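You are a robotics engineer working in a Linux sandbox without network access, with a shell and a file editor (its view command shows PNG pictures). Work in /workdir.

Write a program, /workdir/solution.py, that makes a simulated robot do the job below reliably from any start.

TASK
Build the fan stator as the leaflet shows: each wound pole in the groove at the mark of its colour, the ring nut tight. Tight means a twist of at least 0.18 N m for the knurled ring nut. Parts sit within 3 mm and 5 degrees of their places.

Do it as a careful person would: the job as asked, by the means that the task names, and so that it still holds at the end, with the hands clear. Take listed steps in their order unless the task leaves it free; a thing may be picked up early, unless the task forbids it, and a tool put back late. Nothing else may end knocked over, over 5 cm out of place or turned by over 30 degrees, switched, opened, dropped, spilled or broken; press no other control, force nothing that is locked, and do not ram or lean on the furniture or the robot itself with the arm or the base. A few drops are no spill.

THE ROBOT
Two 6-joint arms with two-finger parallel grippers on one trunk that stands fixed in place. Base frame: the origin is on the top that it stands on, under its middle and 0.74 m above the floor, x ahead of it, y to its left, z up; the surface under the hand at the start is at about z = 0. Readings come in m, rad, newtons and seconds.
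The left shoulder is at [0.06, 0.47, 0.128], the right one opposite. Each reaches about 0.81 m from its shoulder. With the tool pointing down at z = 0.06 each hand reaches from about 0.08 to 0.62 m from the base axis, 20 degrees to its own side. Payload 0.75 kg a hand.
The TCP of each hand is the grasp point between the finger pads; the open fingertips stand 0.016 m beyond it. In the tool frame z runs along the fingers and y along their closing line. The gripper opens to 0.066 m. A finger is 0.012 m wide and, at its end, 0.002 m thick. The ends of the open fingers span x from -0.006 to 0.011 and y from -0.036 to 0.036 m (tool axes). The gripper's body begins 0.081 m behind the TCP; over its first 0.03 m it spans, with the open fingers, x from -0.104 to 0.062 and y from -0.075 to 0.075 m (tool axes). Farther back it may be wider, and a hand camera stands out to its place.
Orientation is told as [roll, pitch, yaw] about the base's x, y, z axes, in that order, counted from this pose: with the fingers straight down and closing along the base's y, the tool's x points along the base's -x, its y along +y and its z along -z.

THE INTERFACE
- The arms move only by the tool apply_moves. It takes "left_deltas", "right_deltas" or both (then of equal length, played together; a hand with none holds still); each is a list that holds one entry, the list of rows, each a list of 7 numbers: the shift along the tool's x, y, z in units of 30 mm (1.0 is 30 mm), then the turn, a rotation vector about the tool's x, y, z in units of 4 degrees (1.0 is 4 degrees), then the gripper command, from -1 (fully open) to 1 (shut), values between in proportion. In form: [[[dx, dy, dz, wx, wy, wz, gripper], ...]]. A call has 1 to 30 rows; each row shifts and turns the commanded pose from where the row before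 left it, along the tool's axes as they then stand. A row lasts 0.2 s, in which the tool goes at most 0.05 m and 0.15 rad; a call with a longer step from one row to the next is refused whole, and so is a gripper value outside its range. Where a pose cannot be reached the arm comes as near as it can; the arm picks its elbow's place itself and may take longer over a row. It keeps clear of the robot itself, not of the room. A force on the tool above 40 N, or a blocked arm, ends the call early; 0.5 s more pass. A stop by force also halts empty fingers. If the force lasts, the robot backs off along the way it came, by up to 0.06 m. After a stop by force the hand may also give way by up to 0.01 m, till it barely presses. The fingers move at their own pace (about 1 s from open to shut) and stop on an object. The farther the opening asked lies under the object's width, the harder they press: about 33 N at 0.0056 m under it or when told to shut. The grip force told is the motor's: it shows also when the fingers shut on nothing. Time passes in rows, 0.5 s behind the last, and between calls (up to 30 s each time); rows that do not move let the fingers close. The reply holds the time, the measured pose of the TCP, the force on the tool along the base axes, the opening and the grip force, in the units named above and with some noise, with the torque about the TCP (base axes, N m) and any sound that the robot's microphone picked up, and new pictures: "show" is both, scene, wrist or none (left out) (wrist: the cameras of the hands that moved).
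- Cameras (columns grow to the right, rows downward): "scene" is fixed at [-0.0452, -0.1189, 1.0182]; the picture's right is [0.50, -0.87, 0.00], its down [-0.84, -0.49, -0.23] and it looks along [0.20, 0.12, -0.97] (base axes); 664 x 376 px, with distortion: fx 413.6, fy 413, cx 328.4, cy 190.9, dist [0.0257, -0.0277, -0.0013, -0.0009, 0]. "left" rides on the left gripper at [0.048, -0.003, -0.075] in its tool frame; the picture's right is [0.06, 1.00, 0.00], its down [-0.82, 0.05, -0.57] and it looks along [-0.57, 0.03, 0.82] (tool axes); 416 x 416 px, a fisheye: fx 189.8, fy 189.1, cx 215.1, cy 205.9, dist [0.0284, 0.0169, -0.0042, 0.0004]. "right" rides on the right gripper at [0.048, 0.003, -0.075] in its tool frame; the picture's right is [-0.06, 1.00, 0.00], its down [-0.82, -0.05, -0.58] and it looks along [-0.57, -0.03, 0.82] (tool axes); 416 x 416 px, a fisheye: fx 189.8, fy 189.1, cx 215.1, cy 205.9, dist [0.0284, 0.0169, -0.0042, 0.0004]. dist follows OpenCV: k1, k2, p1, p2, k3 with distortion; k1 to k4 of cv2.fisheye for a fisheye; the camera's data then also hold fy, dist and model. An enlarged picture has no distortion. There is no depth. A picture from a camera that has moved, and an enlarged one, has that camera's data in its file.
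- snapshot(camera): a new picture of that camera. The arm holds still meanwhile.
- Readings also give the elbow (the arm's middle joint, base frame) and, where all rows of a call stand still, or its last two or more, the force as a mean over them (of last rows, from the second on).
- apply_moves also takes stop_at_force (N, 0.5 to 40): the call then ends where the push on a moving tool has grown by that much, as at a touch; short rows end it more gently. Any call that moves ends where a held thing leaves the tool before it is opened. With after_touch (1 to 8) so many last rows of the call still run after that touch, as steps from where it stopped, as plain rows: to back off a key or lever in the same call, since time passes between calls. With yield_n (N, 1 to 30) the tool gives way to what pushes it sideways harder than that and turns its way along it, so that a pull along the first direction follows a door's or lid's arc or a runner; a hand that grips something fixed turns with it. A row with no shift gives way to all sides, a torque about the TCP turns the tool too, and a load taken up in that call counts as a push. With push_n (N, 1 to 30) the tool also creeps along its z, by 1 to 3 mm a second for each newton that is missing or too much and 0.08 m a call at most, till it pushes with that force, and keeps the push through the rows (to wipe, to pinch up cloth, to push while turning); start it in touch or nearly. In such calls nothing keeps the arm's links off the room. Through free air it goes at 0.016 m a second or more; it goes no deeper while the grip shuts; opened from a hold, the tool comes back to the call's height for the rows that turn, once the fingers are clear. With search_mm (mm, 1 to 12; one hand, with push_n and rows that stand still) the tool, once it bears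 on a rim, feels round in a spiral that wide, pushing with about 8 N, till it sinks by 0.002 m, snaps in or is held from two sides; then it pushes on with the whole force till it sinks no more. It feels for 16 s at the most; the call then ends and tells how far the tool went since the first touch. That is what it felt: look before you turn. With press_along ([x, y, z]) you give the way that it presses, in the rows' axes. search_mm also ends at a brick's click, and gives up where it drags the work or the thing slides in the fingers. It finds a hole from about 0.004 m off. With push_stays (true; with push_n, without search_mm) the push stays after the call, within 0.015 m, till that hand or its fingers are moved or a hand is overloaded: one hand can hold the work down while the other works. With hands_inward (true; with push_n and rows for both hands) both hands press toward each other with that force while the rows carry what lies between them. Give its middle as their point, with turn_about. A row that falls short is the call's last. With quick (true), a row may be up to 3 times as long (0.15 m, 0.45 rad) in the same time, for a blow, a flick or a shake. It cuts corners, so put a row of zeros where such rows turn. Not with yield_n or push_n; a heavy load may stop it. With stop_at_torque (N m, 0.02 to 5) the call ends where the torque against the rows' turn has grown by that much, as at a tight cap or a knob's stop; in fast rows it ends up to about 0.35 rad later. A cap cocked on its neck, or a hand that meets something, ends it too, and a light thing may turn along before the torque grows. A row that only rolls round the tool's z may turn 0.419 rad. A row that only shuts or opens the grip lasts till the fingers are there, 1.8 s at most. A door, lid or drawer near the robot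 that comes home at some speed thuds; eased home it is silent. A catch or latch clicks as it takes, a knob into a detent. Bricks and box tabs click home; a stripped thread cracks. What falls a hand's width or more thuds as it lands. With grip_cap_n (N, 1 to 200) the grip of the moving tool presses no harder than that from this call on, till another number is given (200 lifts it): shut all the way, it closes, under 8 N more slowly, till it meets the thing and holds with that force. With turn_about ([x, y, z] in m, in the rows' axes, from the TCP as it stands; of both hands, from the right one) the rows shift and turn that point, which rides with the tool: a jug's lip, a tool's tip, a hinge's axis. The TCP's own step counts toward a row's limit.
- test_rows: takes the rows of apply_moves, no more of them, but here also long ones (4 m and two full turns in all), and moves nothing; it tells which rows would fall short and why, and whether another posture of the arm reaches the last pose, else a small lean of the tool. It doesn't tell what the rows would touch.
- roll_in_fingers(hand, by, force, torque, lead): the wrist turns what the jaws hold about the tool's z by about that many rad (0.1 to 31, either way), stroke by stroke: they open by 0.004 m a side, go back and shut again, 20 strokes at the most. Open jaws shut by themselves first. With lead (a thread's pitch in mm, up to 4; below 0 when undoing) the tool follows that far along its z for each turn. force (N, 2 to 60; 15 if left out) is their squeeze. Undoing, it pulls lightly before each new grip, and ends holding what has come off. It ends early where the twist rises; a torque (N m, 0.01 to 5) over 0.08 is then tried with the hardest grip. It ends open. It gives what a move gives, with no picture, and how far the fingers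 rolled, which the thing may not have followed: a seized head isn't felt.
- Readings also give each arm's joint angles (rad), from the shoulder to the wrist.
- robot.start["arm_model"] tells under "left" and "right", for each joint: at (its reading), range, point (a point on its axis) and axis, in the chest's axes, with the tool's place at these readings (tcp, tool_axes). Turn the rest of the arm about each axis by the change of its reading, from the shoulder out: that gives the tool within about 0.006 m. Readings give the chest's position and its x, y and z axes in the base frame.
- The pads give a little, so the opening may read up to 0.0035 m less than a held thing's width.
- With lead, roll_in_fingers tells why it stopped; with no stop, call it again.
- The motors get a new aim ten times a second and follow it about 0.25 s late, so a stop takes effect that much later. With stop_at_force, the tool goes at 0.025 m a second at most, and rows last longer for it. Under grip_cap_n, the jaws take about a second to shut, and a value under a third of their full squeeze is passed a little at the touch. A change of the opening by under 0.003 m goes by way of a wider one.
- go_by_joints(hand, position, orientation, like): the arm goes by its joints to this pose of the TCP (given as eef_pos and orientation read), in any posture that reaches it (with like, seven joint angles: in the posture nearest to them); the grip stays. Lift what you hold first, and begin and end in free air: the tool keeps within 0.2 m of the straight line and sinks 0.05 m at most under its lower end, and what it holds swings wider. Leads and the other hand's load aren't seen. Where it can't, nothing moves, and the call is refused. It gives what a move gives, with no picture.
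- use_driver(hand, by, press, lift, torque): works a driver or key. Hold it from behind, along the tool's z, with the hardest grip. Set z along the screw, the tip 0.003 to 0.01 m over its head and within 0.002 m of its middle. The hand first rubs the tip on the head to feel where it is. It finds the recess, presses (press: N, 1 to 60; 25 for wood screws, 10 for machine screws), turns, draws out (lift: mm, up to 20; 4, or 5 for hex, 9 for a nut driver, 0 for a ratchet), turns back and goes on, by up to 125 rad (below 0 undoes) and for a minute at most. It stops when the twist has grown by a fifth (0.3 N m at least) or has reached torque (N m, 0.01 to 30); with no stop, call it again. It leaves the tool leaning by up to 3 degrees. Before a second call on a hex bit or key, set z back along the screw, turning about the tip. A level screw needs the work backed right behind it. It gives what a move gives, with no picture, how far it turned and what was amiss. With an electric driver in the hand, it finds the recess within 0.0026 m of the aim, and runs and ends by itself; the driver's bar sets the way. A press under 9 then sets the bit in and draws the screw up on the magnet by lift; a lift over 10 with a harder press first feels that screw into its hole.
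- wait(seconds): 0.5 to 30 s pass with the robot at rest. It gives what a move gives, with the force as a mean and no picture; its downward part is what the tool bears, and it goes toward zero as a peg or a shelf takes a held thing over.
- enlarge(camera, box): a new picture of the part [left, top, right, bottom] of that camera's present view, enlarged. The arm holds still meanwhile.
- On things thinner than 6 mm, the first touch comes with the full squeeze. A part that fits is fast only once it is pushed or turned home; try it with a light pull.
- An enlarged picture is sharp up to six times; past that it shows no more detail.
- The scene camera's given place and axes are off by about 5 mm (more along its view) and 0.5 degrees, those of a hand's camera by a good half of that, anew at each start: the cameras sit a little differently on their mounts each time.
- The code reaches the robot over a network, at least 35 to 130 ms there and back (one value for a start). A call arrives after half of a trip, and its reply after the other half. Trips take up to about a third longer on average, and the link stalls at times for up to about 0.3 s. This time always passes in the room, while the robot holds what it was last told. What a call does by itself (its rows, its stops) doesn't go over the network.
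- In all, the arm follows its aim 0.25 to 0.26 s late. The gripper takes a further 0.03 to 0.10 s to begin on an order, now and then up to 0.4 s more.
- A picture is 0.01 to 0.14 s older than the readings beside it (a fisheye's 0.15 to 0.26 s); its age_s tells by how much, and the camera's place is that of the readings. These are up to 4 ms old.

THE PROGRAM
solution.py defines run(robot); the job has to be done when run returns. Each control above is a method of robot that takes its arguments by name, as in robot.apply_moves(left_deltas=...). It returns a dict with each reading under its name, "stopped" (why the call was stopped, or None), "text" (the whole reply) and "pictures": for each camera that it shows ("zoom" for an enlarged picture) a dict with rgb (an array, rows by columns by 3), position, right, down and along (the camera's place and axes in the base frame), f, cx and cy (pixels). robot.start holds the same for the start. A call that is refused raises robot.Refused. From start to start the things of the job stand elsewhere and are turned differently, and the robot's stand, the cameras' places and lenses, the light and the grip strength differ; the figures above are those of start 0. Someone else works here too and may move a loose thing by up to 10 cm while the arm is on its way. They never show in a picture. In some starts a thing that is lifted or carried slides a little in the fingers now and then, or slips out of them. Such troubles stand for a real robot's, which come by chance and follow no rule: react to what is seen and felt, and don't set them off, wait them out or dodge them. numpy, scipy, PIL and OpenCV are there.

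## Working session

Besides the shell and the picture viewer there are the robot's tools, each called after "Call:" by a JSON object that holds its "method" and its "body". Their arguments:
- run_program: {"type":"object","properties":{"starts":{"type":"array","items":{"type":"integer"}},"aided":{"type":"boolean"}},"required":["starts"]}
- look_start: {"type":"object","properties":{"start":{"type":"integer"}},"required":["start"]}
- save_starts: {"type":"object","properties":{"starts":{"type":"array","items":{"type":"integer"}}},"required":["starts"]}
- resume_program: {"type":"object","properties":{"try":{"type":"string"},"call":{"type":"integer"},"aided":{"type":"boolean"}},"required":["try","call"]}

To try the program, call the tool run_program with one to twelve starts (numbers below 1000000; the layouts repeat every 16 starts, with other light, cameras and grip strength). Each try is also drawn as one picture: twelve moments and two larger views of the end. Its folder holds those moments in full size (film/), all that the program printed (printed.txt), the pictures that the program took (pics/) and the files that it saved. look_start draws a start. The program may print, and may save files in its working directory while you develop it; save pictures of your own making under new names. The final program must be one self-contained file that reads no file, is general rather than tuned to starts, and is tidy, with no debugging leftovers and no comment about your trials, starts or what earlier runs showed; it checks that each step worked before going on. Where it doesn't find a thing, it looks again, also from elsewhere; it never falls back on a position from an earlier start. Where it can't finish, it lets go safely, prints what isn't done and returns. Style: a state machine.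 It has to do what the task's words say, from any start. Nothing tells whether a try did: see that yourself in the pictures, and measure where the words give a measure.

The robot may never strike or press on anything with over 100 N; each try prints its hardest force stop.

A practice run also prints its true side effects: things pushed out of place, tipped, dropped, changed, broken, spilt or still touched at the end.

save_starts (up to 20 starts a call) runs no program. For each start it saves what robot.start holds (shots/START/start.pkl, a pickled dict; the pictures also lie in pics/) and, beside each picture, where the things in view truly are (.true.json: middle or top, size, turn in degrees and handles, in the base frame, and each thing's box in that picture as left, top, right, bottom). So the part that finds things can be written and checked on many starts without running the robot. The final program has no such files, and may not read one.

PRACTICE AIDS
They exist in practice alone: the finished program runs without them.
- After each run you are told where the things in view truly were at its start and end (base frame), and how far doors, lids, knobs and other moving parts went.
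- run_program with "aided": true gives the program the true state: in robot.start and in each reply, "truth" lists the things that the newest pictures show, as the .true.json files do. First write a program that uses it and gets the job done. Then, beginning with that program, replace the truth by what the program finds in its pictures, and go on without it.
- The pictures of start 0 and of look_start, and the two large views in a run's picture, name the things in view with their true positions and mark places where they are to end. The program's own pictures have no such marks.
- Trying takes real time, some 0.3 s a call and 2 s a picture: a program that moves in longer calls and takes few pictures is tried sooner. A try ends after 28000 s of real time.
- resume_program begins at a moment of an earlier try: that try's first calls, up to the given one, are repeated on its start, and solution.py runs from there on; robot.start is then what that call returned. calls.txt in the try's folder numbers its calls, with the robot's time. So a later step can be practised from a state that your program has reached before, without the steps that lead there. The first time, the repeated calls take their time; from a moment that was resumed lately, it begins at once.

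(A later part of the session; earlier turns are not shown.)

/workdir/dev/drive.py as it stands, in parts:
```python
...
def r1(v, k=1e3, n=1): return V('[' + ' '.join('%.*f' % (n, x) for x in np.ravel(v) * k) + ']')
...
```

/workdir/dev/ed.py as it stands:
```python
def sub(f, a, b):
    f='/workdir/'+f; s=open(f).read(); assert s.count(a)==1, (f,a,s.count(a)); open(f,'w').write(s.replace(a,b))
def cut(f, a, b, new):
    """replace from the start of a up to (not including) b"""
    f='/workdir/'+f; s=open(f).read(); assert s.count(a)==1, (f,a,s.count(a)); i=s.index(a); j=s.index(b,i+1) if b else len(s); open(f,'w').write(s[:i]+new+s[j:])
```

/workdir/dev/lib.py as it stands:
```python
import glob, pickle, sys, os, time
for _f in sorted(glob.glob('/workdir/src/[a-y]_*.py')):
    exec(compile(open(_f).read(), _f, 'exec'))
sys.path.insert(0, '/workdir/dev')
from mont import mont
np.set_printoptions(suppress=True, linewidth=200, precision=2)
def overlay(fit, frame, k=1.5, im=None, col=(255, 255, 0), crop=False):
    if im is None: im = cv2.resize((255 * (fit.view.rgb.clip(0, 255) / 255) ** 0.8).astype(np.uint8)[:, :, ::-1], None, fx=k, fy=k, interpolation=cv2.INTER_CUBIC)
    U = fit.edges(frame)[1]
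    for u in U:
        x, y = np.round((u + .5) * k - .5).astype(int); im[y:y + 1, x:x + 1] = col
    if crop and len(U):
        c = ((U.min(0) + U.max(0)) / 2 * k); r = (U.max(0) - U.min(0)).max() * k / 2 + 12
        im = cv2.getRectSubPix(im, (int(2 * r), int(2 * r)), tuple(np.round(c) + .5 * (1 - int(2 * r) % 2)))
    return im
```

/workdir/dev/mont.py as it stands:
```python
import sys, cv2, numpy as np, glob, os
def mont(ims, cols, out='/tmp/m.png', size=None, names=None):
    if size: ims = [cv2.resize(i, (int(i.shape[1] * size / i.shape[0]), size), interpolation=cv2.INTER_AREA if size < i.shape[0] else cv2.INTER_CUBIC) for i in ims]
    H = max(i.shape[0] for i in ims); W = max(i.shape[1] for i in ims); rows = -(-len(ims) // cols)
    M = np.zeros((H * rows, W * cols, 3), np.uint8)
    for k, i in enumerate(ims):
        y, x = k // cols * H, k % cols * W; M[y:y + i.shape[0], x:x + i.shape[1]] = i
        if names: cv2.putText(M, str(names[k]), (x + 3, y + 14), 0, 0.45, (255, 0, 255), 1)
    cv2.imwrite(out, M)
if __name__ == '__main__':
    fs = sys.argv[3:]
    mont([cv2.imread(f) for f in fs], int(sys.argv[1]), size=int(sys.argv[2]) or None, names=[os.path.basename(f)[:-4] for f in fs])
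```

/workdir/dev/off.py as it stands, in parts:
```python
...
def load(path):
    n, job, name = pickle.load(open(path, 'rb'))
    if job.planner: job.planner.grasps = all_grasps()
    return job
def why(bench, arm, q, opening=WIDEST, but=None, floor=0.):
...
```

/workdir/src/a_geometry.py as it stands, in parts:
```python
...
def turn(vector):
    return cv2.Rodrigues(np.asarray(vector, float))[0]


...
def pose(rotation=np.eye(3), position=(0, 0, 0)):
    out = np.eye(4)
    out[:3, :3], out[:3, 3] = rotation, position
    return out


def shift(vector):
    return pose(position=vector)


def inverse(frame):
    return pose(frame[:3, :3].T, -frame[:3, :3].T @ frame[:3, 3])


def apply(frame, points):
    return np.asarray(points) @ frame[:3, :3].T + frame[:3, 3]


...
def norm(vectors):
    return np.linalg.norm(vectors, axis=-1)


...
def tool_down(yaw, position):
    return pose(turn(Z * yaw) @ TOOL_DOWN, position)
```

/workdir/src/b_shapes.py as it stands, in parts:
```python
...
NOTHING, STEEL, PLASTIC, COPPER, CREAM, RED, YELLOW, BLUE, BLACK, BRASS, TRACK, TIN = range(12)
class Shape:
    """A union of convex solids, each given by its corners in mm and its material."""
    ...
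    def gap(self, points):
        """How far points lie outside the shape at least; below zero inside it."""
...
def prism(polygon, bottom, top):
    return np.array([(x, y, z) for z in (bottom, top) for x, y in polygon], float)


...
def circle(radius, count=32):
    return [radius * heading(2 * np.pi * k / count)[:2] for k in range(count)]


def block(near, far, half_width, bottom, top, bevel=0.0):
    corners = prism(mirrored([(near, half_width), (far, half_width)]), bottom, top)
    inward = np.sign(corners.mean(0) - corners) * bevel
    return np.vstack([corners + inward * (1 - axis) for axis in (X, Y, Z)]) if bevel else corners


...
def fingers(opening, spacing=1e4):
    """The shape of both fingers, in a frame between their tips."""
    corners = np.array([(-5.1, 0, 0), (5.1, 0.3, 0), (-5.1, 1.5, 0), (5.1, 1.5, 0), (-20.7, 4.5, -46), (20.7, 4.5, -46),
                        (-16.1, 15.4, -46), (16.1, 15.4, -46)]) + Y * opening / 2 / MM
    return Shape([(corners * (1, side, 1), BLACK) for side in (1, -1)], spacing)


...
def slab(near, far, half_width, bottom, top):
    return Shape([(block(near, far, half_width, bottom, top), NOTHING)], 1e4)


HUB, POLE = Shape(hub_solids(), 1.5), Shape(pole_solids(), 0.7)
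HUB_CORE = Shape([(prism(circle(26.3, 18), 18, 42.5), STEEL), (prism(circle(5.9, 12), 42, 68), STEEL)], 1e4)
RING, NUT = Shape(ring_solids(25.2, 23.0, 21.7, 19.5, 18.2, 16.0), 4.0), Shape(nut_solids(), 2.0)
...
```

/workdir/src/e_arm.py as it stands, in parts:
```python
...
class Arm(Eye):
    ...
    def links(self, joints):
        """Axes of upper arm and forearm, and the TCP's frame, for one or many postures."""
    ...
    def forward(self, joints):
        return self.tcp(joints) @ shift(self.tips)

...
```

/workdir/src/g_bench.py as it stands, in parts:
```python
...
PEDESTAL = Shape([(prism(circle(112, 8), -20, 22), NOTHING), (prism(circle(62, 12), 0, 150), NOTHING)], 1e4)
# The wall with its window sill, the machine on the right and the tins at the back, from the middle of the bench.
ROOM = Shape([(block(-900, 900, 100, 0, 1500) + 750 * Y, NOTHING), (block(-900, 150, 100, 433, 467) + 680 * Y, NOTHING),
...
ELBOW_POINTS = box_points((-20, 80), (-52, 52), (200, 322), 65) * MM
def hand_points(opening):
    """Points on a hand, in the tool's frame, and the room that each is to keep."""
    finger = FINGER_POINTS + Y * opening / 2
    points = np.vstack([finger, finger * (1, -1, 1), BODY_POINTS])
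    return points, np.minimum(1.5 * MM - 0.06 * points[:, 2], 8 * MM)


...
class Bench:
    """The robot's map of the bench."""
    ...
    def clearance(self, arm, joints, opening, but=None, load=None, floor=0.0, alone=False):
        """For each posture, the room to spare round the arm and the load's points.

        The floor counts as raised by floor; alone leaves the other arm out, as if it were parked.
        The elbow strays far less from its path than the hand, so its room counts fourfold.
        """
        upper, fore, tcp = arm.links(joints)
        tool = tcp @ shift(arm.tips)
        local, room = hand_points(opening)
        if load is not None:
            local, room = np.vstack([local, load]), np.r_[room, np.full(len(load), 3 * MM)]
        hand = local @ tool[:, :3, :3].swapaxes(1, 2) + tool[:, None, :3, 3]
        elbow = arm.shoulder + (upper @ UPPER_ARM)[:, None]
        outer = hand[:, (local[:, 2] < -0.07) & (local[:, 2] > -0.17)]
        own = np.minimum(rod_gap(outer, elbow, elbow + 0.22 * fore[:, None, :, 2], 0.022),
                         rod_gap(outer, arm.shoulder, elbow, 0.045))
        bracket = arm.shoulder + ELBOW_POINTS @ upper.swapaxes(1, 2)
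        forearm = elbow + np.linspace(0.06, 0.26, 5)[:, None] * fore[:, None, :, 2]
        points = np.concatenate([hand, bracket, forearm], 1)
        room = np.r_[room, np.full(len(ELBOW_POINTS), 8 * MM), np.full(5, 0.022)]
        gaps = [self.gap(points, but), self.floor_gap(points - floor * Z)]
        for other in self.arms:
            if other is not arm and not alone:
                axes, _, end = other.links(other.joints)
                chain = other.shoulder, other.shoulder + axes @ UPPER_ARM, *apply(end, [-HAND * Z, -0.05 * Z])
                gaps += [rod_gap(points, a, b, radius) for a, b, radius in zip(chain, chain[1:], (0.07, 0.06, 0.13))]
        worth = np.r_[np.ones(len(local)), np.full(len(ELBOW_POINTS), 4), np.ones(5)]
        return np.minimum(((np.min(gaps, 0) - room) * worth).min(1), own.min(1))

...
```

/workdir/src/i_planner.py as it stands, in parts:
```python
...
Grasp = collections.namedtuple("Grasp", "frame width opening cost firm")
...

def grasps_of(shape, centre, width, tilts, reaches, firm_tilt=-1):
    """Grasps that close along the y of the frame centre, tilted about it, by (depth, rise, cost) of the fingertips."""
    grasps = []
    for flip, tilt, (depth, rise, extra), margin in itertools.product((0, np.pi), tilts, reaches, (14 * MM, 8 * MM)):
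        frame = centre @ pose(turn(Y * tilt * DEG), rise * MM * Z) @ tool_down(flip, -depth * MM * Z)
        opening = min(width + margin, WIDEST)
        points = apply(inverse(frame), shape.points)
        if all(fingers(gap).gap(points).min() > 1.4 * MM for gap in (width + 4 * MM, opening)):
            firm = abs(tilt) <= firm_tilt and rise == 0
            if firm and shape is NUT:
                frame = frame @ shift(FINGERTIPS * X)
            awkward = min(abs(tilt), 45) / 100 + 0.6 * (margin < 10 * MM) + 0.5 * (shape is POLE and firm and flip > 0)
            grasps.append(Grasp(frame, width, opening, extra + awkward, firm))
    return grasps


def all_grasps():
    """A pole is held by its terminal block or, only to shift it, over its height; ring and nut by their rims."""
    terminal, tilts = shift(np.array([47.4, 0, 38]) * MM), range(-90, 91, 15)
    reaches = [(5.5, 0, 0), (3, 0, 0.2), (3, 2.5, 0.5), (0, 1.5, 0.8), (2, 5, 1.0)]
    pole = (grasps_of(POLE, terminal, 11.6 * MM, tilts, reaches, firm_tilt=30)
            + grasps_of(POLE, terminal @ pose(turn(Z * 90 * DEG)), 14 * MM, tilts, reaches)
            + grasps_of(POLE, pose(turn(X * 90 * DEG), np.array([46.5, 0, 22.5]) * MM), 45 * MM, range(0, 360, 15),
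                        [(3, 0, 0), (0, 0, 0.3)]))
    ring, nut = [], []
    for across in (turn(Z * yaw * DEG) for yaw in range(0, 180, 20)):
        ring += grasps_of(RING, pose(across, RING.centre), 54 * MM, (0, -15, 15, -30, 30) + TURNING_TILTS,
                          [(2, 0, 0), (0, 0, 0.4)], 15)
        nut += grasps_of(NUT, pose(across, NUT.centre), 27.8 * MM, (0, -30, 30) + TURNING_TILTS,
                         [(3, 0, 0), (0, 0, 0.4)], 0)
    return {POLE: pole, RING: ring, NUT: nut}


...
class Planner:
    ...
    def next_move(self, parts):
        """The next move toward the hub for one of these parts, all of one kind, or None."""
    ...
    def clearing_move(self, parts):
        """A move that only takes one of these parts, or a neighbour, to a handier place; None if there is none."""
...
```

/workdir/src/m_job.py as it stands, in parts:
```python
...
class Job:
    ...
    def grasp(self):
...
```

```bash
cd /workdir/dev && cat > t_self.py <<'E'
from lib import *
from off import why
import re, collections
arms,out=pickle.load(open('/workdir/runs/031_start0/self.pkl','rb'))
A={a.name:a for a in arms}
bench=Bench(arms,shift((3,0,0))); bench.middle=np.array([.22,-.0,0])
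good,bad=[],[]
for n,Q,t in out:
    m=re.search(r'\(row (\d+)',t); k=int(m.group(1)) if m else len(Q)
    good+=[(n,q) for q in Q[13:k]]
    if m and k>13: bad.append((n,Q[k],Q[k-1]))
def clr(L): 
    o=np.zeros(len(L))
    for n in A:
        i=[k for k,x in enumerate(L) if x[0]==n]
        for j in range(0,len(i),300): o[i[j:j+300]]=bench.clearance(A[n],np.array([L[k][1] for k in i[j:j+300]]),.033,floor=-1,alone=True)
    return o
if __name__=='__main__':
    import lib; lib.ROOM=slab(5000,5001,1,0,1)
    cb,cg=clr(bad),clr(good); print(len(good),len(bad))
    print('bad',np.percentile(cb,[0,5,25,50,75,95,100])*1e3, (cb>0).sum()); print('good',np.percentile(cg,[0,.5,1,5,25,50])*1e3,(cg<0).sum())
    for i in np.argsort(-cb)[:60:3]: n,q,_=bad[i]; print(n,q,A[n].forward(q)[:3,3],why(bench,A[n],q,.033,floor=-1))
    print()
    for i in np.argsort(cg)[:300:20]: n,q=good[i]; print(n,q,A[n].forward(q)[:3,3],why(bench,A[n],q,.033,floor=-1))
E
python t_self.py
```

```text
22501 506
bad [-41.47 -27.33 -15.1   -3.26  13.37  26.71  38.53] 231
good [-36.64 -20.12 -16.55   1.31  26.8   37.27] 1018
right [ 0.78 -0.25  2.42 -0.22  1.49  2.48] [ 0.18 -0.41  0.08] (np.float64(38.5), [(38.5, 'ownfore', (-73, -36, -164)), (38.9, 'PEDESTAL', (-27, -38, -108))])
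right [ 0.97 -0.1   2.47 -0.43  1.48  0.24] [ 0.2  -0.43  0.07] (np.float64(35.0), [(35.0, 'PEDESTAL', (-5, 18, 0)), (52.5, 'ownfore', (48, 0, -156))])
left [ 0.86 -0.03  2.49 -0.48  1.53  2.23] [0.2  0.46 0.07] (np.float64(33.7), [(33.7, 'PEDESTAL', (-27, 77, -95)), (37.1, 'MAST', (48, 48, -246))])
right [ 1.8  -0.15  2.43  0.04  1.4  -1.  ] [ 0.03 -0.34  0.05] (np.float64(32.8), [(32.8, 'PEDESTAL', (5, -16, 0)), (38.8, 'MAST', (-27, 58, -121))])
left [ 2.03 -0.03  2.39 -0.26  1.49  1.97] [0.05 0.33 0.06] (np.float64(30.7), [(30.7, 'MAST', 'arm'), (35.6, 'PEDESTAL', (-5, -16, 0))])
right [ 0.15 -0.08  2.39 -0.02  1.54 -1.37] [ 0.18 -0.46  0.07] (np.float64(29.9), [(29.9, 'PEDESTAL', (-5, -18, 0)), (48.8, 'ownfore', (0, 48, -156))])
right [1.42 0.09 2.37 0.14 1.64 1.03] [ 0.04 -0.37  0.07] (np.float64(28.8), [(28.8, 'PEDESTAL', (-5, -18, 0)), (37.2, 'ownfore', (48, -48, -156))])
left [ 0.88 -0.34  2.47 -0.16  1.37  2.22] [0.17 0.38 0.07] (np.float64(27.4), [(27.4, 'PEDESTAL', (-27, 77, -95)), (40.5, 'MAST', (48, 48, -246))])
right [ 2.3  -0.23  2.62 -0.46  1.05  2.78] [ 0.02 -0.31  0.02] (np.float64(27.0), [(27.0, 'PEDESTAL', (-18, -31, -33)), (37.5, 'MAST', (0, 0, -246))])
right [ 0.97 -0.07  2.6   0.72  1.41 -2.48] [ 0.   -0.31  0.06] (np.float64(26.0), [(26.0, 'PEDESTAL', (25, 77, -95)), (37.4, 'MAST', (-99, 12, -164))])
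right [ 1.72 -0.09  2.51 -0.47  1.48 -0.57] [ 0.14 -0.36  0.07] (np.float64(25.6), [(25.6, 'PEDESTAL', (25, 77, -95)), (37.1, 'MAST', (-27, 0, -121))])
left [ 1.4  -0.29  2.49 -0.26  1.52 -0.47] [0.13 0.38 0.08] (np.float64(25.1), [(25.1, 'MAST', 'arm'), (25.2, 'PEDESTAL', (25, -77, -95))])
left [ 1.19 -0.12  2.63 -0.68  1.13  2.3 ] [0.22 0.39 0.03] (np.float64(23.6), [(23.6, 'PEDESTAL', (22, 35, -43)), (38.4, 'MAST', (48, 0, -201))])
right [ 0.72 -0.    2.4   0.07  1.42 -1.06] [ 0.15 -0.38  0.04] (np.float64(23.4), [(23.4, 'PEDESTAL', (5, -16, 0)), (46.3, 'MAST', (-124, 12, -164))])
left [-0.59  0.05  2.45  0.41  1.43  0.81] [0.2  0.46 0.04] (np.float64(23.2), [(23.2, 'PEDESTAL', (-5, 16, 0)), (50.1, 'ownfore', (48, 48, -156))])
left [ 0.41 -0.42  2.51  0.1   1.31  1.69] [0.18 0.39 0.07] (np.float64(22.8), [(22.8, 'PEDESTAL', (-27, 77, -95)), (49.2, 'ownupper', (-27, 77, -95))])
right [-1.05 -0.29  2.5   0.3   1.52 -2.3 ] [ 0.16 -0.53  0.08] (np.float64(22.4), [(22.4, 'PEDESTAL', (-10, 77, -95)), (39.6, 'ownfore', (-48, 36, -164))])
left [ 0.14  0.12  2.38 -0.29  1.47 -1.02] [0.19 0.52 0.04] (np.float64(22.2), [(22.2, 'PEDESTAL', (-5, -16, 0)), (49.8, 'ownfore', (48, -48, -156))])
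left [ 1.66 -0.42  2.66 -0.26  0.96  2.43] [0.09 0.31 0.03] (np.float64(21.7), [(21.7, 'PEDESTAL', (-27, 77, -95)), (37.2, 'MAST', (0, 0, -156))])
left [-0.27  0.18  2.3   0.03  1.66 -2.55] [0.17 0.5  0.06] (np.float64(21.6), [(21.6, 'PEDESTAL', (5, 18, 0)), (23.8, 'ownfore', (-73, -36, -164))])

right [ 0.07 -0.52  2.76 -0.09  0.84  3.  ] [ 0.22 -0.47  0.02] (np.float64(-36.6), [(-36.6, 'PEDESTAL', (-124, -36, -114)), (-22.9, 'ownupper', (-124, -36, -114))])
right [ 0.06 -0.45  2.69 -0.09  0.83  2.99] [ 0.24 -0.47  0.02] (np.float64(-28.0), [(-28.0, 'PEDESTAL', (-124, -36, -114)), (-4.8, 'ownupper', (-124, -36, -114))])
left [ 0.65 -0.6   2.7  -0.36  0.91 -2.25] [0.24 0.41 0.05] (np.float64(-25.9), [(-25.9, 'PEDESTAL', (-124, -36, -114)), (-1.9, 'ownupper', (-124, -36, -114))])
right [ 1.79  0.36  1.52 -0.16  1.86 -0.75] [ 0.02 -0.14  0.12] (np.float64(-23.7), [(-23.7, 'MAST', (-48, 0, -246)), (15.5, 'ownfore', (48, 48, -156))])
left [ 0.24 -0.9   2.72 -0.64  0.96 -1.98] [0.26 0.53 0.12] (np.float64(-22.0), [(-22.0, 'PEDESTAL', (-124, -36, -114)), (0.7, 'ownupper', (-124, -36, -139))])
left [ 1.88  0.45  1.62 -0.03  1.72 -0.12] [-0.03  0.17  0.06] (np.float64(-20.8), [(-20.8, 'MAST', (-48, 48, -201)), (33.8, 'ownfore', (48, 0, -156))])
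left [ 1.74  0.42  1.7  -0.32  1.59 -0.89] [0.07 0.14 0.05] (np.float64(-19.8), [(-19.8, 'MAST', (-48, 48, -201)), (38.3, 'ownfore', (48, -48, -156))])
left [1.49 0.76 1.24 0.18 1.94 2.86] [0.05 0.1  0.03] (np.float64(-19.1), [(-19.1, 'MAST', (25, 77, -108)), (-19.0, 'ownfore', (-124, 36, -164))])
right [ 1.71  0.44  1.46 -0.21  1.93 -1.54] [ 0.06 -0.14  0.11] (np.float64(-18.4), [(-18.4, 'MAST', (-48, -48, -201)), (20.0, 'ownfore', (0, 48, -156))])
left [ 0.71 -0.97  2.85  0.65  0.95  1.24] [0.1  0.29 0.09] (np.float64(-17.8), [(-17.8, 'PEDESTAL', (-27, 77, -121)), (5.4, 'ownupper', (-27, 77, -121))])
left [ 1.78  0.34  1.48 -0.18  2.    2.77] [0.03 0.15 0.15] (np.float64(-17.2), [(-17.2, 'ownfore', (-99, 36, -164)), (-11.4, 'MAST', (48, 0, -201))])
left [ 1.78  0.27  1.55 -0.18  2.    2.77] [0.03 0.17 0.16] (np.float64(-16.7), [(-16.7, 'ownfore', (-99, 36, -164)), (-8.1, 'MAST', (48, 0, -246))])
right [ 1.67  0.25  1.89 -1.23  0.94 -0.87] [0.18 0.   0.13] (np.float64(-16.1), [(-16.1, 'MAST', (-124, -36, -114)), (85.3, 'ownfore', (48, 48, -156))])
left [ 1.62  0.49  1.69  0.06  1.89 -2.06] [0.04 0.2  0.06] (np.float64(-15.5), [(-15.5, 'MAST', (-48, 48, -246)), (18.5, 'ownfore', (-48, -48, -156))])
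left [ 0.99 -0.83  2.78  0.78  0.5   2.41] [0.14 0.22 0.13] (np.float64(-15.0), [(-15.0, 'PEDESTAL', (-124, -12, -164)), (10.8, 'ownupper', (-124, -12, -164))])
```

```bash
cd /workdir/dev && cat > /tmp/a.py <<'E'
import sys; sys.path.insert(0,'/workdir/dev')
from t_self import *
import lib; lib.ROOM=slab(5000,5001,1,0,1)
cb=clr(bad); B=[b for b,c in zip(bad,cb) if c>0]; print(len(B))
def geo(L):
    o=[]
    for n in A:
        q=np.array([x[1] for x in L if x[0]==n]); u,f,t=A[n].links(q); t=t.copy(); t[:,:3,3]-=A[n].shoulder; o.append((u,f,t,q))
    return [np.concatenate(x) for x in zip(*o)]
GB,GG=geo(B),geo(good)
print(np.percentile(GB[3],[0,5,50,95,100],axis=0))
res=[]
for s in np.arange(0,.28,.02):
  for ox in (0,):
    for name,tg in [('col%.2f'%z,lambda u,z=z:np.array([0,0,z])+0*u[:,0]) for z in (-.12,-.08,-.04,0,.04,.08)]+[('up%.2f'%z,lambda u,z=z:u@np.array([0,0,z])) for z in (.05,.1,.15,.2)]+[('axis',None)]:
        def d(G):
            u,f,t,q=G; p=t[:,:3,3]-t[:,:3,2]*s if s<=.2 else t[:,:3,3]-t[:,:3,2]*.2-f[:,:,2]*(s-.2)
            return norm(p[:,:2]) if tg is None else norm(p-tg(u))
        g=np.percentile(d(GG),.02); b=d(GB); res.append(((b<g+.004).sum(),round(s,2),name,round(g,4)))
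for r in sorted(res)[::-1][:12]: print(r)
E
python /tmp/a.py
```

```text
231
[[-1.42 -0.84  1.13 -1.69  0.23 -3.  ]
 [-0.77 -0.74  2.31 -0.79  0.84 -2.37]
 [ 0.87 -0.32  2.59 -0.06  1.29 -0.05]
 [ 2.19  0.21  2.81  0.86  1.62  2.68]
 [ 2.74  0.72  2.96  1.59  1.85  3.01]]
(np.int64(15), np.float64(0.0), 'col-0.12', np.float64(0.1308))
(np.int64(9), np.float64(0.02), 'col-0.12', np.float64(0.1451))
(np.int64(8), np.float64(0.0), 'col-0.08', np.float64(0.1064))
(np.int64(4), np.float64(0.08), 'col-0.12', np.float64(0.1761))
(np.int64(4), np.float64(0.04), 'col-0.12', np.float64(0.1566))
(np.int64(3), np.float64(0.06), 'col-0.12', np.float64(0.1664))
(np.int64(3), np.float64(0.06), 'col-0.08', np.float64(0.1447))
(np.int64(3), np.float64(0.02), 'col-0.08', np.float64(0.1183))
(np.int64(2), np.float64(0.14), 'col-0.12', np.float64(0.1866))
(np.int64(2), np.float64(0.14), 'col-0.08', np.float64(0.1582))
(np.int64(2), np.float64(0.12), 'col-0.12', np.float64(0.1858))
(np.int64(2), np.float64(0.12), 'col-0.08', np.float64(0.1589))
```

```bash
cd /workdir/dev && cat > /tmp/a.py <<'E'
import sys; sys.path.insert(0,'/workdir/dev')
from t_self import *
import lib; lib.ROOM=slab(5000,5001,1,0,1)
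cb=clr(bad); B=[b for b,c in zip(bad,cb) if c>0]; B2=[b for b,c in zip(bad,cb) if c<=0]
def feats(L):
    o=[]
    for n in A:
        q=np.array([x[1] for x in L if x[0]==n]); u,f,t=A[n].links(q); w=t[:,:3,3]-t[:,:3,2]*HAND-A[n].shoulder; p=t[:,:3,3]-A[n].shoulder; c=p-t[:,:3,2]*.09
        o.append(np.c_[q,norm(w[:,:2]),w[:,2],norm(p[:,:2]),p[:,2],norm(c[:,:2]),c[:,2]])
    return np.vstack(o)
FB,FG,F2=feats(B),feats(good),feats(B2); N='J1 J2 J3 J4 J5 J6 wr wz tr tz cr cz'.split(); ims=[]
for a,b in [(2,4),(2,1),(6,7),(8,9),(10,11),(2,5)]:
    im=np.full((500,500,3),255,np.uint8); lo=np.percentile(FG[:,[a,b]],0,axis=0); hi=np.percentile(FG[:,[a,b]],100,axis=0); lo-=(hi-lo)*.05
    for F,c,r in ((FG,(200,200,200),1),(F2,(255,0,0),2),(FB,(0,0,255),2)):
        for x,y in (F[:,[a,b]]-lo)/(hi-lo)*480+10: cv2.circle(im,(int(x),500-int(y)),r,c,-1)
    cv2.putText(im,'%s %.2f..%.2f, %s %.2f..%.2f'%(N[a],lo[0],hi[0],N[b],lo[1],hi[1]),(5,15),0,.5,(0,0,0)); ims.append(im)
mont(ims,3,size=500)
E
python /tmp/a.py
```

```text
(no output)
```

View /tmp/m.png

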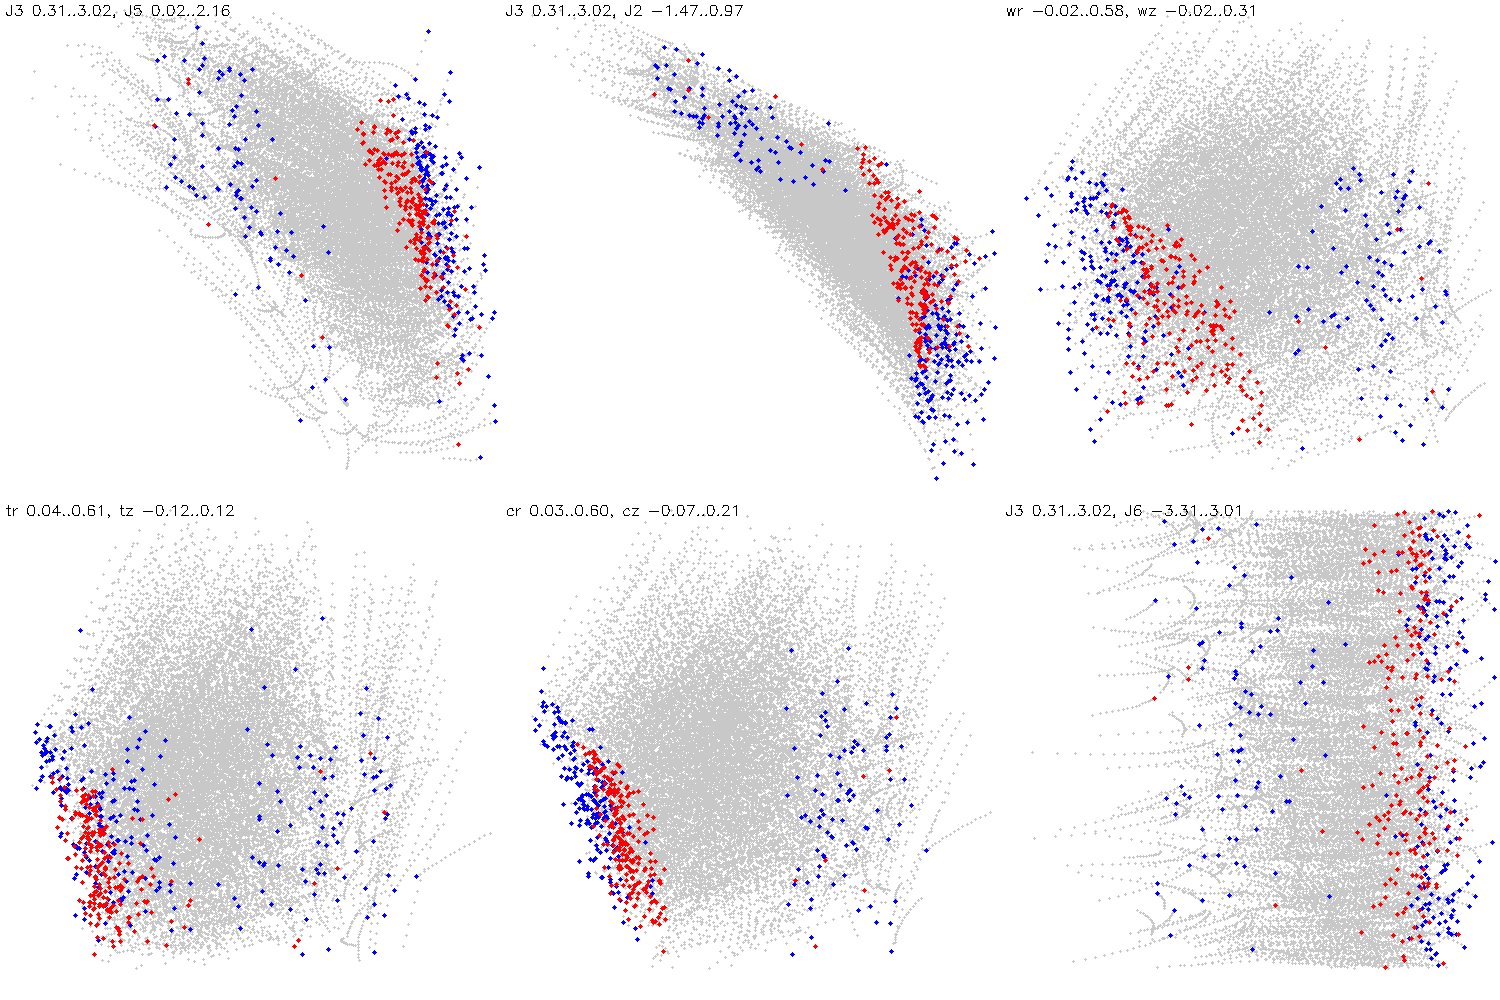

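```bash
cd /workdir/dev && cat > /tmp/a.py <<'E'
import sys; sys.path.insert(0,'/workdir/dev')
from t_self import *
from scipy.optimize import minimize
local,room=hand_points(.033)
def pts(L):
    o=[]
    for x in L:
        a=A[x[0]]; t=a.forward(x[1]); p=apply(t,local)-a.shoulder*(1,1,0)
        o.append(p*(1,a.outward,1))
    return np.array(o,np.float32)
near=lambda x: norm((A[x[0]].forward(x[1])[:3,3]-A[x[0]].shoulder)[:2])<.3 and x[1][2]>2.2
B=[b for b in bad if near(b)]; G=[(b[0],b[2]) for b in B]+[g for g in good if g[1][2]>2.35][::3]
PB,PG=pts(B),pts(G); print(len(B),len(G))
def shape(x):
    ax,ay,c,h0,r,h1=x
    return Shape([(np.vstack([prism([(sx*ax,sy*(ay-c)) for sx in(1,-1) for sy in(1,-1)]+[(sx*(ax-c),sy*ay) for sx in(1,-1) for sy in(1,-1)],-20,h0),prism(circle(r,12),h1-1,h1)]),0)],1e4)
def gaps(s,P): return (P@s.normals.T+s.offsets.astype(np.float32)).max(2).min(1)*1e3
def loss(x):
    try: s=shape(x)
    except Exception: return 1e9
    return np.log1p(np.maximum(gaps(s,PB),0)).sum()+np.log1p(np.maximum(-gaps(s,PG),0)).sum()
for x0 in ([125,125,50,30,60,120],[115,115,30,40,70,100]):
    r=minimize(loss,x0,method='Nelder-Mead',options=dict(maxfev=260,initial_simplex=np.vstack([x0,x0+np.eye(6)*15]))); s=shape(r.x); gb,gg=gaps(s,PB),gaps(s,PG)
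    print(r.x,r.fun,np.percentile(gb,[0,5,50,75,90,95,100]),np.percentile(gg,[0,.5,2,10]),(gg<0).sum())
for i in np.argsort(-gb)[:40:2]: 
    k=(PB[i]@s.normals.T+s.offsets).max(1).argmin(); print(B[i][0],B[i][1],gb[i].round(),local[k]*1e3,PB[i][k]*1e3)
E
python /tmp/a.py
```

```text
410 2789
[115.42 113.57  63.59  75.24  55.77 116.14] 654.5372314453125 [-39.02 -19.75  -1.67   4.88   9.03  12.01  57.86] [-33.73 -18.54  -8.87   3.3 ] 184
[113.25 118.54  82.23  81.99  51.03 116.72] 634.91650390625 [-37.19 -20.65  -1.63   4.22  10.47  14.52  58.11] [-31.66 -17.89  -9.25   3.71] 179
right [-1.61 -1.01  2.68  0.73  2.06 -2.69] 58.0 [ 26.56  37.39 -54.  ] [ 63.69  -1.98 174.83]
right [ 2.7  -0.63  2.65 -0.56  1.74  2.17] 29.0 [  5. -18.   0.] [ 26.42 -94.82 125.13]
left [ 2.06 -1.21  2.77 -0.61  1.5   2.49] 23.0 [ 21.83  35.29 -43.  ] [ 31.09 -75.67 126.54]
left [-0.18 -0.99  2.76  0.8   1.21  2.55] 22.0 [-124.  -36. -114.] [ 11.29 -19.39 138.86]
right [ 1.37 -0.85  2.66 -0.53  1.65  2.71] 20.0 [  5. -18.   0.] [ 97.88 -23.89 113.47]
right [-1.66 -0.86  2.73  0.57  1.68 -1.47] 19.0 [  5. -18.   0.] [105.19  46.77 103.73]
left [ 1.96 -0.58  2.65 -0.49  1.7   1.71] 18.0 [  5. -18.   0.] [ 72.18 -80.51 101.39]
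right [-0.55 -0.34  2.63  0.02  0.92  1.57] 17.0 [ 21.8  -38.56 -66.  ] [127.98  45.38  86.56]
left [ 0.69 -0.62  2.64 -0.08  1.08  1.94] 16.0 [-17.91  31.27 -33.  ] [103.32 -63.37  93.76]
right [-0.08 -0.69  2.66  0.5   1.32 -2.4 ] 15.0 [  9.7   22.83 -12.  ] [104.73 -65.3   91.06]
right [-0.43 -0.36  2.66 -0.07  0.87  1.87] 15.0 [ -9.67 -77.   -95.  ] [ 89.09  34.36 110.16]
left [ 0.88 -0.34  2.47 -0.16  1.37  2.22] 14.0 [ -9.7   22.83 -12.  ] [ 93.22 -76.54  89.56]
left [ 0.54 -0.49  2.51 -0.29  1.78  2.44] 13.0 [ 5. 18.  0.] [ 61.85  10.7  125.01]
right [ 1.01 -0.8   2.67 -0.23  1.19 -1.94] 13.0 [-7.74 20.82 -7.  ] [100.28 -67.05  86.99]
right [-1.28 -0.18  2.54  0.53  1.46 -2.28] 12.0 [ 17.91  31.27 -33.  ] [87.4  78.48 89.42]
right [ 2.61 -0.18  2.66 -0.71  1.1   1.94] 12.0 [ 30.52 -38.56 -66.  ] [ -61.87 -105.13   74.51]
left [ 2.16 -1.02  2.61 -0.19  1.56 -2.09] 12.0 [ -5. -18.   0.] [  7.43 -74.01 118.4 ]
right [-0.68 -0.8   2.75  0.24  0.91  0.8 ] 12.0 [ 17.91 -31.27 -33.  ] [115.93  50.04  85.89]
right [ 1.25 -0.16  2.58 -0.45  1.22 -1.47] 11.0 [-26.56  37.39 -54.  ] [ 78.78 -86.07  86.26]
right [ 0.06 -0.44  2.52 -0.2   1.29  1.92] 11.0 [ -9.7  -22.83 -12.  ] [123.07  31.44  88.62]
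```

```bash
cd /workdir/dev && cat > /tmp/a.py <<'E'
import sys; sys.path.insert(0,'/workdir/dev')
from t_self import *
from scipy.optimize import minimize
near=lambda x: norm((A[x[0]].forward(x[1])[:3,3]-A[x[0]].shoulder)[:2])<.3 and x[1][2]>2.2
B=[b for b in bad if near(b)]; G=[(b[0],b[2]) for b in B]+[g for g in good if g[1][2]>2.3][::2]
def fr(L): return np.array([shift(-A[x[0]].shoulder*(1,1,0))@A[x[0]].forward(x[1]) for x in L])
FB,FG=fr(B),fr(G)
# where is the point (0,0,z) of the base axis in the tool frame?
ims=[]
for z in (0.0,.04):
  cb,cg=[np.einsum('nji,nj->ni',F[:,:3,:3],np.array([0,0,z])-F[:,:3,3])*1e3 for F in (FB,FG)]
  for a,b,sel in [(0,2,lambda c:np.abs(c[:,1])<45),(1,2,lambda c:np.abs(c[:,0])<45),(0,1,lambda c:np.abs(c[:,2]+20)<30)]:
    im=np.full((500,500,3),255,np.uint8)
    for c,col,r in ((cg,(150,150,150),1),(cb,(0,0,255),2)):
        for p in c[sel(c)]: cv2.circle(im,(int(250+p[a]),int(250+p[b])),r,col,-1)
    for p in hand_points(.033)[0]*1e3: cv2.circle(im,(int(250+p[a]),int(250+p[b])),1,(255,0,0),-1)
    ims.append(im)
mont(ims,3,size=500)
E
python /tmp/a.py
```

```text
(no output)
```

View /tmp/m.png

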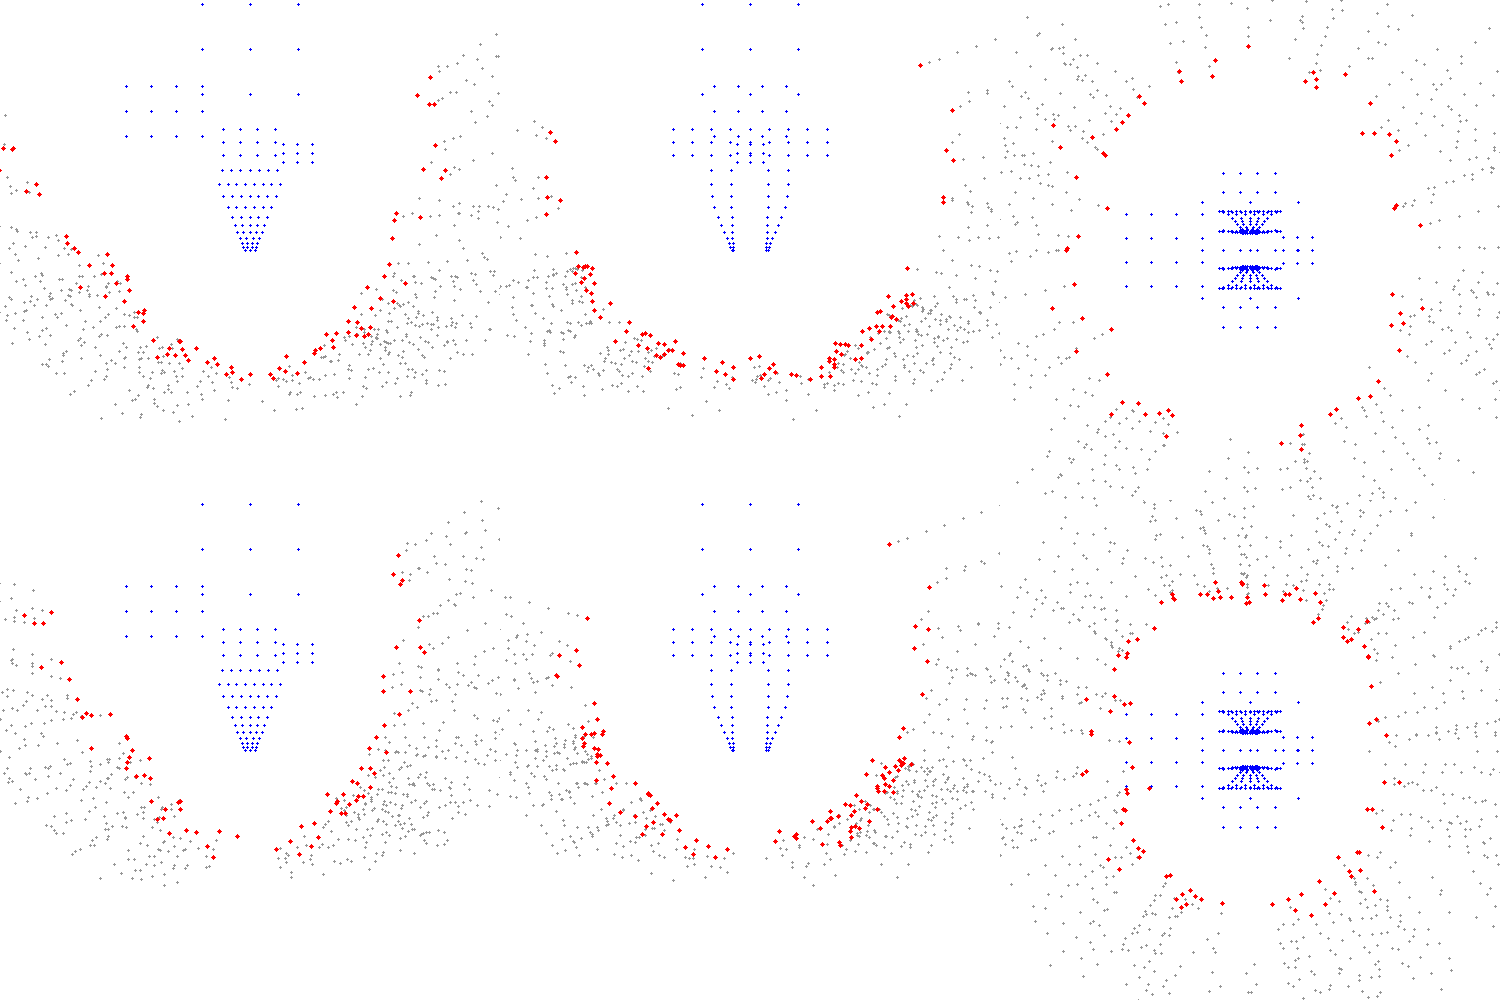

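```bash
cd /workdir/dev && cat > /tmp/a.py <<'E'
import sys; sys.path.insert(0,'/workdir/dev')
from t_self import *
from scipy.optimize import minimize
local,room=hand_points(.066)
def pts(L):
    o=[]
    for x in L:
        a=A[x[0]]; t=a.forward(x[1]); p=apply(t,local)-a.shoulder*(1,1,0)
        o.append(p)
    return np.array(o,np.float32)
near=lambda x: norm((A[x[0]].forward(x[1])[:3,3]-A[x[0]].shoulder)[:2])<.3 and x[1][2]>2.2
B=[b for b in bad if near(b)]; G=[(b[0],b[2]) for b in B]+[g for g in good if g[1][2]>2.35][::4]
PB,PG=pts(B),pts(G); print(len(B),len(G))
def shape(x):
    ax,ay,c,h0,r,h1=x
    return Shape([(np.vstack([prism([(sx*ax,sy*(ay-c)) for sx in(1,-1) for sy in(1,-1)]+[(sx*(ax-c),sy*ay) for sx in(1,-1) for sy in(1,-1)],-20,h0),prism(circle(r,12),h1-1,h1)]),0)],1e4)
def g1(x,P): s=shape(x); return (P@s.normals.T+s.offsets.astype(np.float32)).max(2).min(1)*1e3
def g2(x,P): return (norm(P*1e3*np.array([1,1,x[3]/100],np.float32)-np.array([x[2],0,x[0]],np.float32))-x[1]).min(1)
def g3(x,P):
    d=np.abs(P*1e3-np.array([x[4],0,0],np.float32))-np.array(x[:3],np.float32); return (norm(np.maximum(d,0))+np.minimum(d.max(-1),0)-x[3]).min(1)
for g,x0 in ((g1,[105,105,40,40,60,100]),(g2,[0,130,0,100]),(g3,[80,80,60,20,0])):
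    def loss(x):
        try: return np.log1p(np.maximum(g(x,PB),0)).sum()+np.log1p(np.maximum(-g(x,PG),0)).sum()
        except Exception: return 1e9
    r=minimize(loss,x0,method='Nelder-Mead',options=dict(maxfev=260,initial_simplex=np.vstack([x0,x0+np.eye(len(x0))*15]))); gb,gg=g(r.x,PB),g(r.x,PG)
    print(r.x,r.fun,np.percentile(gb,[0,5,50,75,90,95,100]),np.percentile(gg,[0,.5,2,10]),(gg<0).sum())
E
python /tmp/a.py
```

```text
410 2195
[105.9  105.44  57.53  83.96  67.1   91.96] 389.51849365234375 [-32.09 -12.36  -2.05   1.02   9.57  17.02  71.89] [-26.91 -11.72  -4.29   3.17] 115
[ -9.54 134.78   2.62 101.11] 543.1255982310654 [-39.09 -18.81  -3.16   3.16   7.13  10.99  51.29] [-30.93 -18.46  -9.43   2.61] 158
[74.11 73.68 74.   18.3   8.16] 650.6837748834212 [-24.31 -14.69  -0.14   7.71  14.53  18.01  67.39] [-18.67 -13.13  -6.68   2.95] 149
```

```bash
cd /workdir/dev && cat > /tmp/e.py <<'E'
import sys; sys.path.insert(0,'/workdir/dev')
from ed import *
sub('src/g_bench.py','''# The wall with''','''# The robot's own guard keeps the commanded hand out of this shape round the arm's foot.
GUARD = Shape([(prism([turn(Z * k * 90 * DEG)[:2, :2] @ (107, y) for k in range(4) for y in (-50, 50)], -20, 87), NOTHING),
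               (prism(circle(75, 12), 0, 135), NOTHING)], 1e4)
# The wall with''')
sub('src/g_bench.py','''        bracket = arm.shoulder + ELBOW_POINTS''','''        told = arm.forward(joints - arm.offsets)
        guarded = local[:count] @ told[:, :3, :3].swapaxes(1, 2) + (told[:, None, :3, 3] - arm.shoulder * (1, 1, 0))
        own = np.minimum(own.min(1), GUARD.gap(guarded).min(1) - 2 * MM)
        bracket = arm.shoulder + ELBOW_POINTS''')
sub('src/g_bench.py','''        local, room = hand_points(opening)
''','''        local, room = hand_points(opening)
        count = len(local)
''')
sub('src/g_bench.py','''* worth).min(1), own.min(1))''','''* worth).min(1), own)''')
cut('src/i_planner.py','def grasps_of(','    ring, nut = [], []','''def grasps_of(shape, centre, width, tilts, reaches, firm_tilt=-1, shun=None):
    """Grasps that close along the y of the frame centre, tilted about it, by (depth, rise, cost) of the fingertips."""
    grasps = []
    for flip, tilt, (depth, rise, extra), margin in itertools.product((0, np.pi), tilts, reaches, (14 * MM, 8 * MM)):
        frame = centre @ pose(turn(Y * tilt * DEG), rise * MM * Z) @ tool_down(flip, -depth * MM * Z)
        opening = min(width + margin, WIDEST)
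        points = apply(inverse(frame), shape.points)
        if shun and shun.gap(apply(frame, fingers(width).corners)).min() < 2.6 * MM:
            continue
        if all(fingers(gap).gap(points).min() > 1.4 * MM for gap in (width + 4 * MM, opening)):
            firm = abs(tilt) <= firm_tilt and rise == 0
            if firm and shape is NUT:
                frame = frame @ shift(FINGERTIPS * X)
            awkward = min(abs(tilt), 45) / 100 + 0.6 * (margin < 10 * MM) + 0.5 * (shape is POLE and firm and flip > 0)
            grasps.append(Grasp(frame, width, opening, extra + awkward, firm))
    return grasps


def all_grasps():
    """A pole is held by its terminal block or, only to shift it, over its body; ring and nut by their rims."""
    terminal, tilts, around = shift(np.array([47.4, 0, 38]) * MM), range(-90, 91, 15), range(0, 360, 15)
    reaches = [(5.5, 0, 0), (4.3, 0, 0.1), (3, 0, 0.2), (3, 2.5, 0.5), (0, 1.5, 0.8), (2, 5, 1.0)]
    plain = [(3, 0, 0.2), (0.5, 0, 0.5)]
    pole = (grasps_of(POLE, terminal, 11.6 * MM, tilts, reaches, 30, BOBBIN)
            + grasps_of(POLE, terminal @ pose(turn(Z * 90 * DEG)), 14 * MM, tilts, reaches, shun=BOBBIN)
            + grasps_of(POLE, pose(turn(X * 90 * DEG), np.array([46.5, 0, 22.5]) * MM), 45 * MM, around, plain)
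            + grasps_of(POLE, pose(turn(Z * 90 * DEG), np.array([39.6, 0, 15]) * MM), 38.2 * MM, around, plain)
            + grasps_of(POLE, shift(np.array([30.3, 0, 15]) * MM), 17.8 * MM, range(-165, 0, 15), [(4, 0, 0.4), (2, 0, 0.7)]))
''')
sub('src/b_shapes.py','''HUB_CORE = ''','''BOBBIN = Shape([(np.vstack([block(29.15, 31.55, 8.9, 0, 29.7), block(52.2, 54.45, 13.9, 0, 29.7)]), NOTHING)], 1e4)
HUB_CORE = ''')
E
python /tmp/e.py; cat > t_plan2.py <<'E'
from off import *
from drive import r1
import collections
def show(o): return o and ('%.1f' % o.cost, o.arm.name, o.part.name, r1(o.part.middle, 1e3, 0), 'up', r1(o.part.frame[2, :3], 1, 1), 'z', r1(o.grasp.frame[:3, 2], 1, 1), 'y', r1(o.grasp.frame[:3, 1], 1, 0), r1(o.grasp.frame[:3, 3], 1e3, 0), 'w %.0f op %.0f' % (o.grasp.width*1e3, o.grasp.opening * 1e3), 'seat' if o.stand is None else ('stand', r1(apply(o.stand, o.part.shape.centre), 1e3, 0), r1(o.stand[2, :3], 1, 1)))
if __name__=='__main__':
  for f in sys.argv[1:]:
    job=load('/workdir/runs/%s.pkl'%f); job.planner.failed=[]
    for p in job.bench.parts:
        if p.seat is None and (abs(p.frame[2,2])<.98):
            t=time.process_time(); m=job.planner.next_move([p]); c=None if m else job.planner.clearing_move([p]); print(f,p.name,r1(p.middle,1e3,0),show(m) or ('CLEAR',show(c)),'%.1f'%(time.process_time()-t))
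  print(collections.Counter(round(g.width*1e3) for g in job.planner.grasps[POLE]))
E
python t_plan2.py 029_start0/ck0281 029_start7/ck0199 029_start9/ck0252 029_start4/ck0288
```

```text
029_start0/ck0281 yellow pole [285 129 17] ('1.4', 'left', 'yellow pole', [285 129 17], 'up', [0.3 0.9 0.2], 'z', [-0.3 -1.0 0.0], 'y', [0 0 1], [46 -3 22], 'w 45 op 59', ('stand', [94 116 12], [0.3 1.0 0.0])) 4.0
029_start0/ck0281 ring nut [284 -286 12] ('1.2', 'right', 'ring nut', [284 -286 12], 'up', [-0.0 0.5 0.9], 'z', [0.0 0.0 -1.0], 'y', [-1 -0 0], [1 -3 4], 'w 28 op 42', 'seat') 0.2
029_start0/ck0281 yellow pole [99 339 13] ('1.4', 'left', 'yellow pole', [99 339 13], 'up', [0.3 -1.0 0.0], 'z', [0.0 1.0 -0.0], 'y', [-0 -0 -1], [46 3 22], 'w 45 op 59', ('stand', [94 141 12], [0.3 -1.0 0.0])) 5.7
029_start7/ck0199 yellow pole [229 -397 22] ('1.6', 'right', 'yellow pole', [229 -397 22], 'up', [-1.0 -0.1 0.0], 'z', [1.0 0.0 -0.0], 'y', [-0 -1 -0], [34 0 15], 'w 18 op 32', ('stand', [246 -336 27], [-1.0 0.0 0.0])) 5.8
029_start7/ck0199 blue pole [277 354 25] ('0.5', 'left', 'blue pole', [277 354 25], 'up', [0.4 0.1 0.9], 'z', [0.0 0.0 -1.0], 'y', [0 1 0], [47 0 32], 'w 12 op 26', 'seat') 0.1
029_start7/ck0199 yellow pole [167 331 13] ('4.0', 'left', 'yellow pole', [167 331 13], 'up', [0.3 0.9 0.0], 'z', [-0.9 -0.5 0.0], 'y', [0 0 1], [44 -1 22], 'w 45 op 59', ('stand', [221 164 20], [0.3 1.0 0.0])) 1.9
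029_start9/ck0252 yellow pole [228 175 27] ('3.0', 'left', 'yellow pole', [228 175 27], 'up', [-0.9 0.1 0.5], 'z', [0.7 0.0 -0.7], 'y', [-0 -1 -0], [33 0 12], 'w 18 op 32', ('stand', [275 241 31], [0.0 0.0 1.0])) 2.6
029_start9/ck0252 blue pole [107 -120 13] ('3.5', 'right', 'blue pole', [107 -120 13], 'up', [0.3 0.9 0.1], 'z', [-0.0 -0.7 -0.7], 'y', [-1 0 0], [47 -2 38], 'w 14 op 28', ('stand', [100 -59 23], [0.0 0.0 1.0])) 1.2
029_start4/ck0288 yellow pole [78 336 24] ('3.9', 'left', 'yellow pole', [78 336 24], 'up', [-1.0 0.1 0.0], 'z', [0.7 0.0 0.7], 'y', [0 -1 -0], [33 0 18], 'w 18 op 32', ('stand', [122 239 19], [-1.0 0.0 0.0])) 1.8
Counter({14: 192, 45: 192, 38: 192, 12: 184, 18: 88})
```

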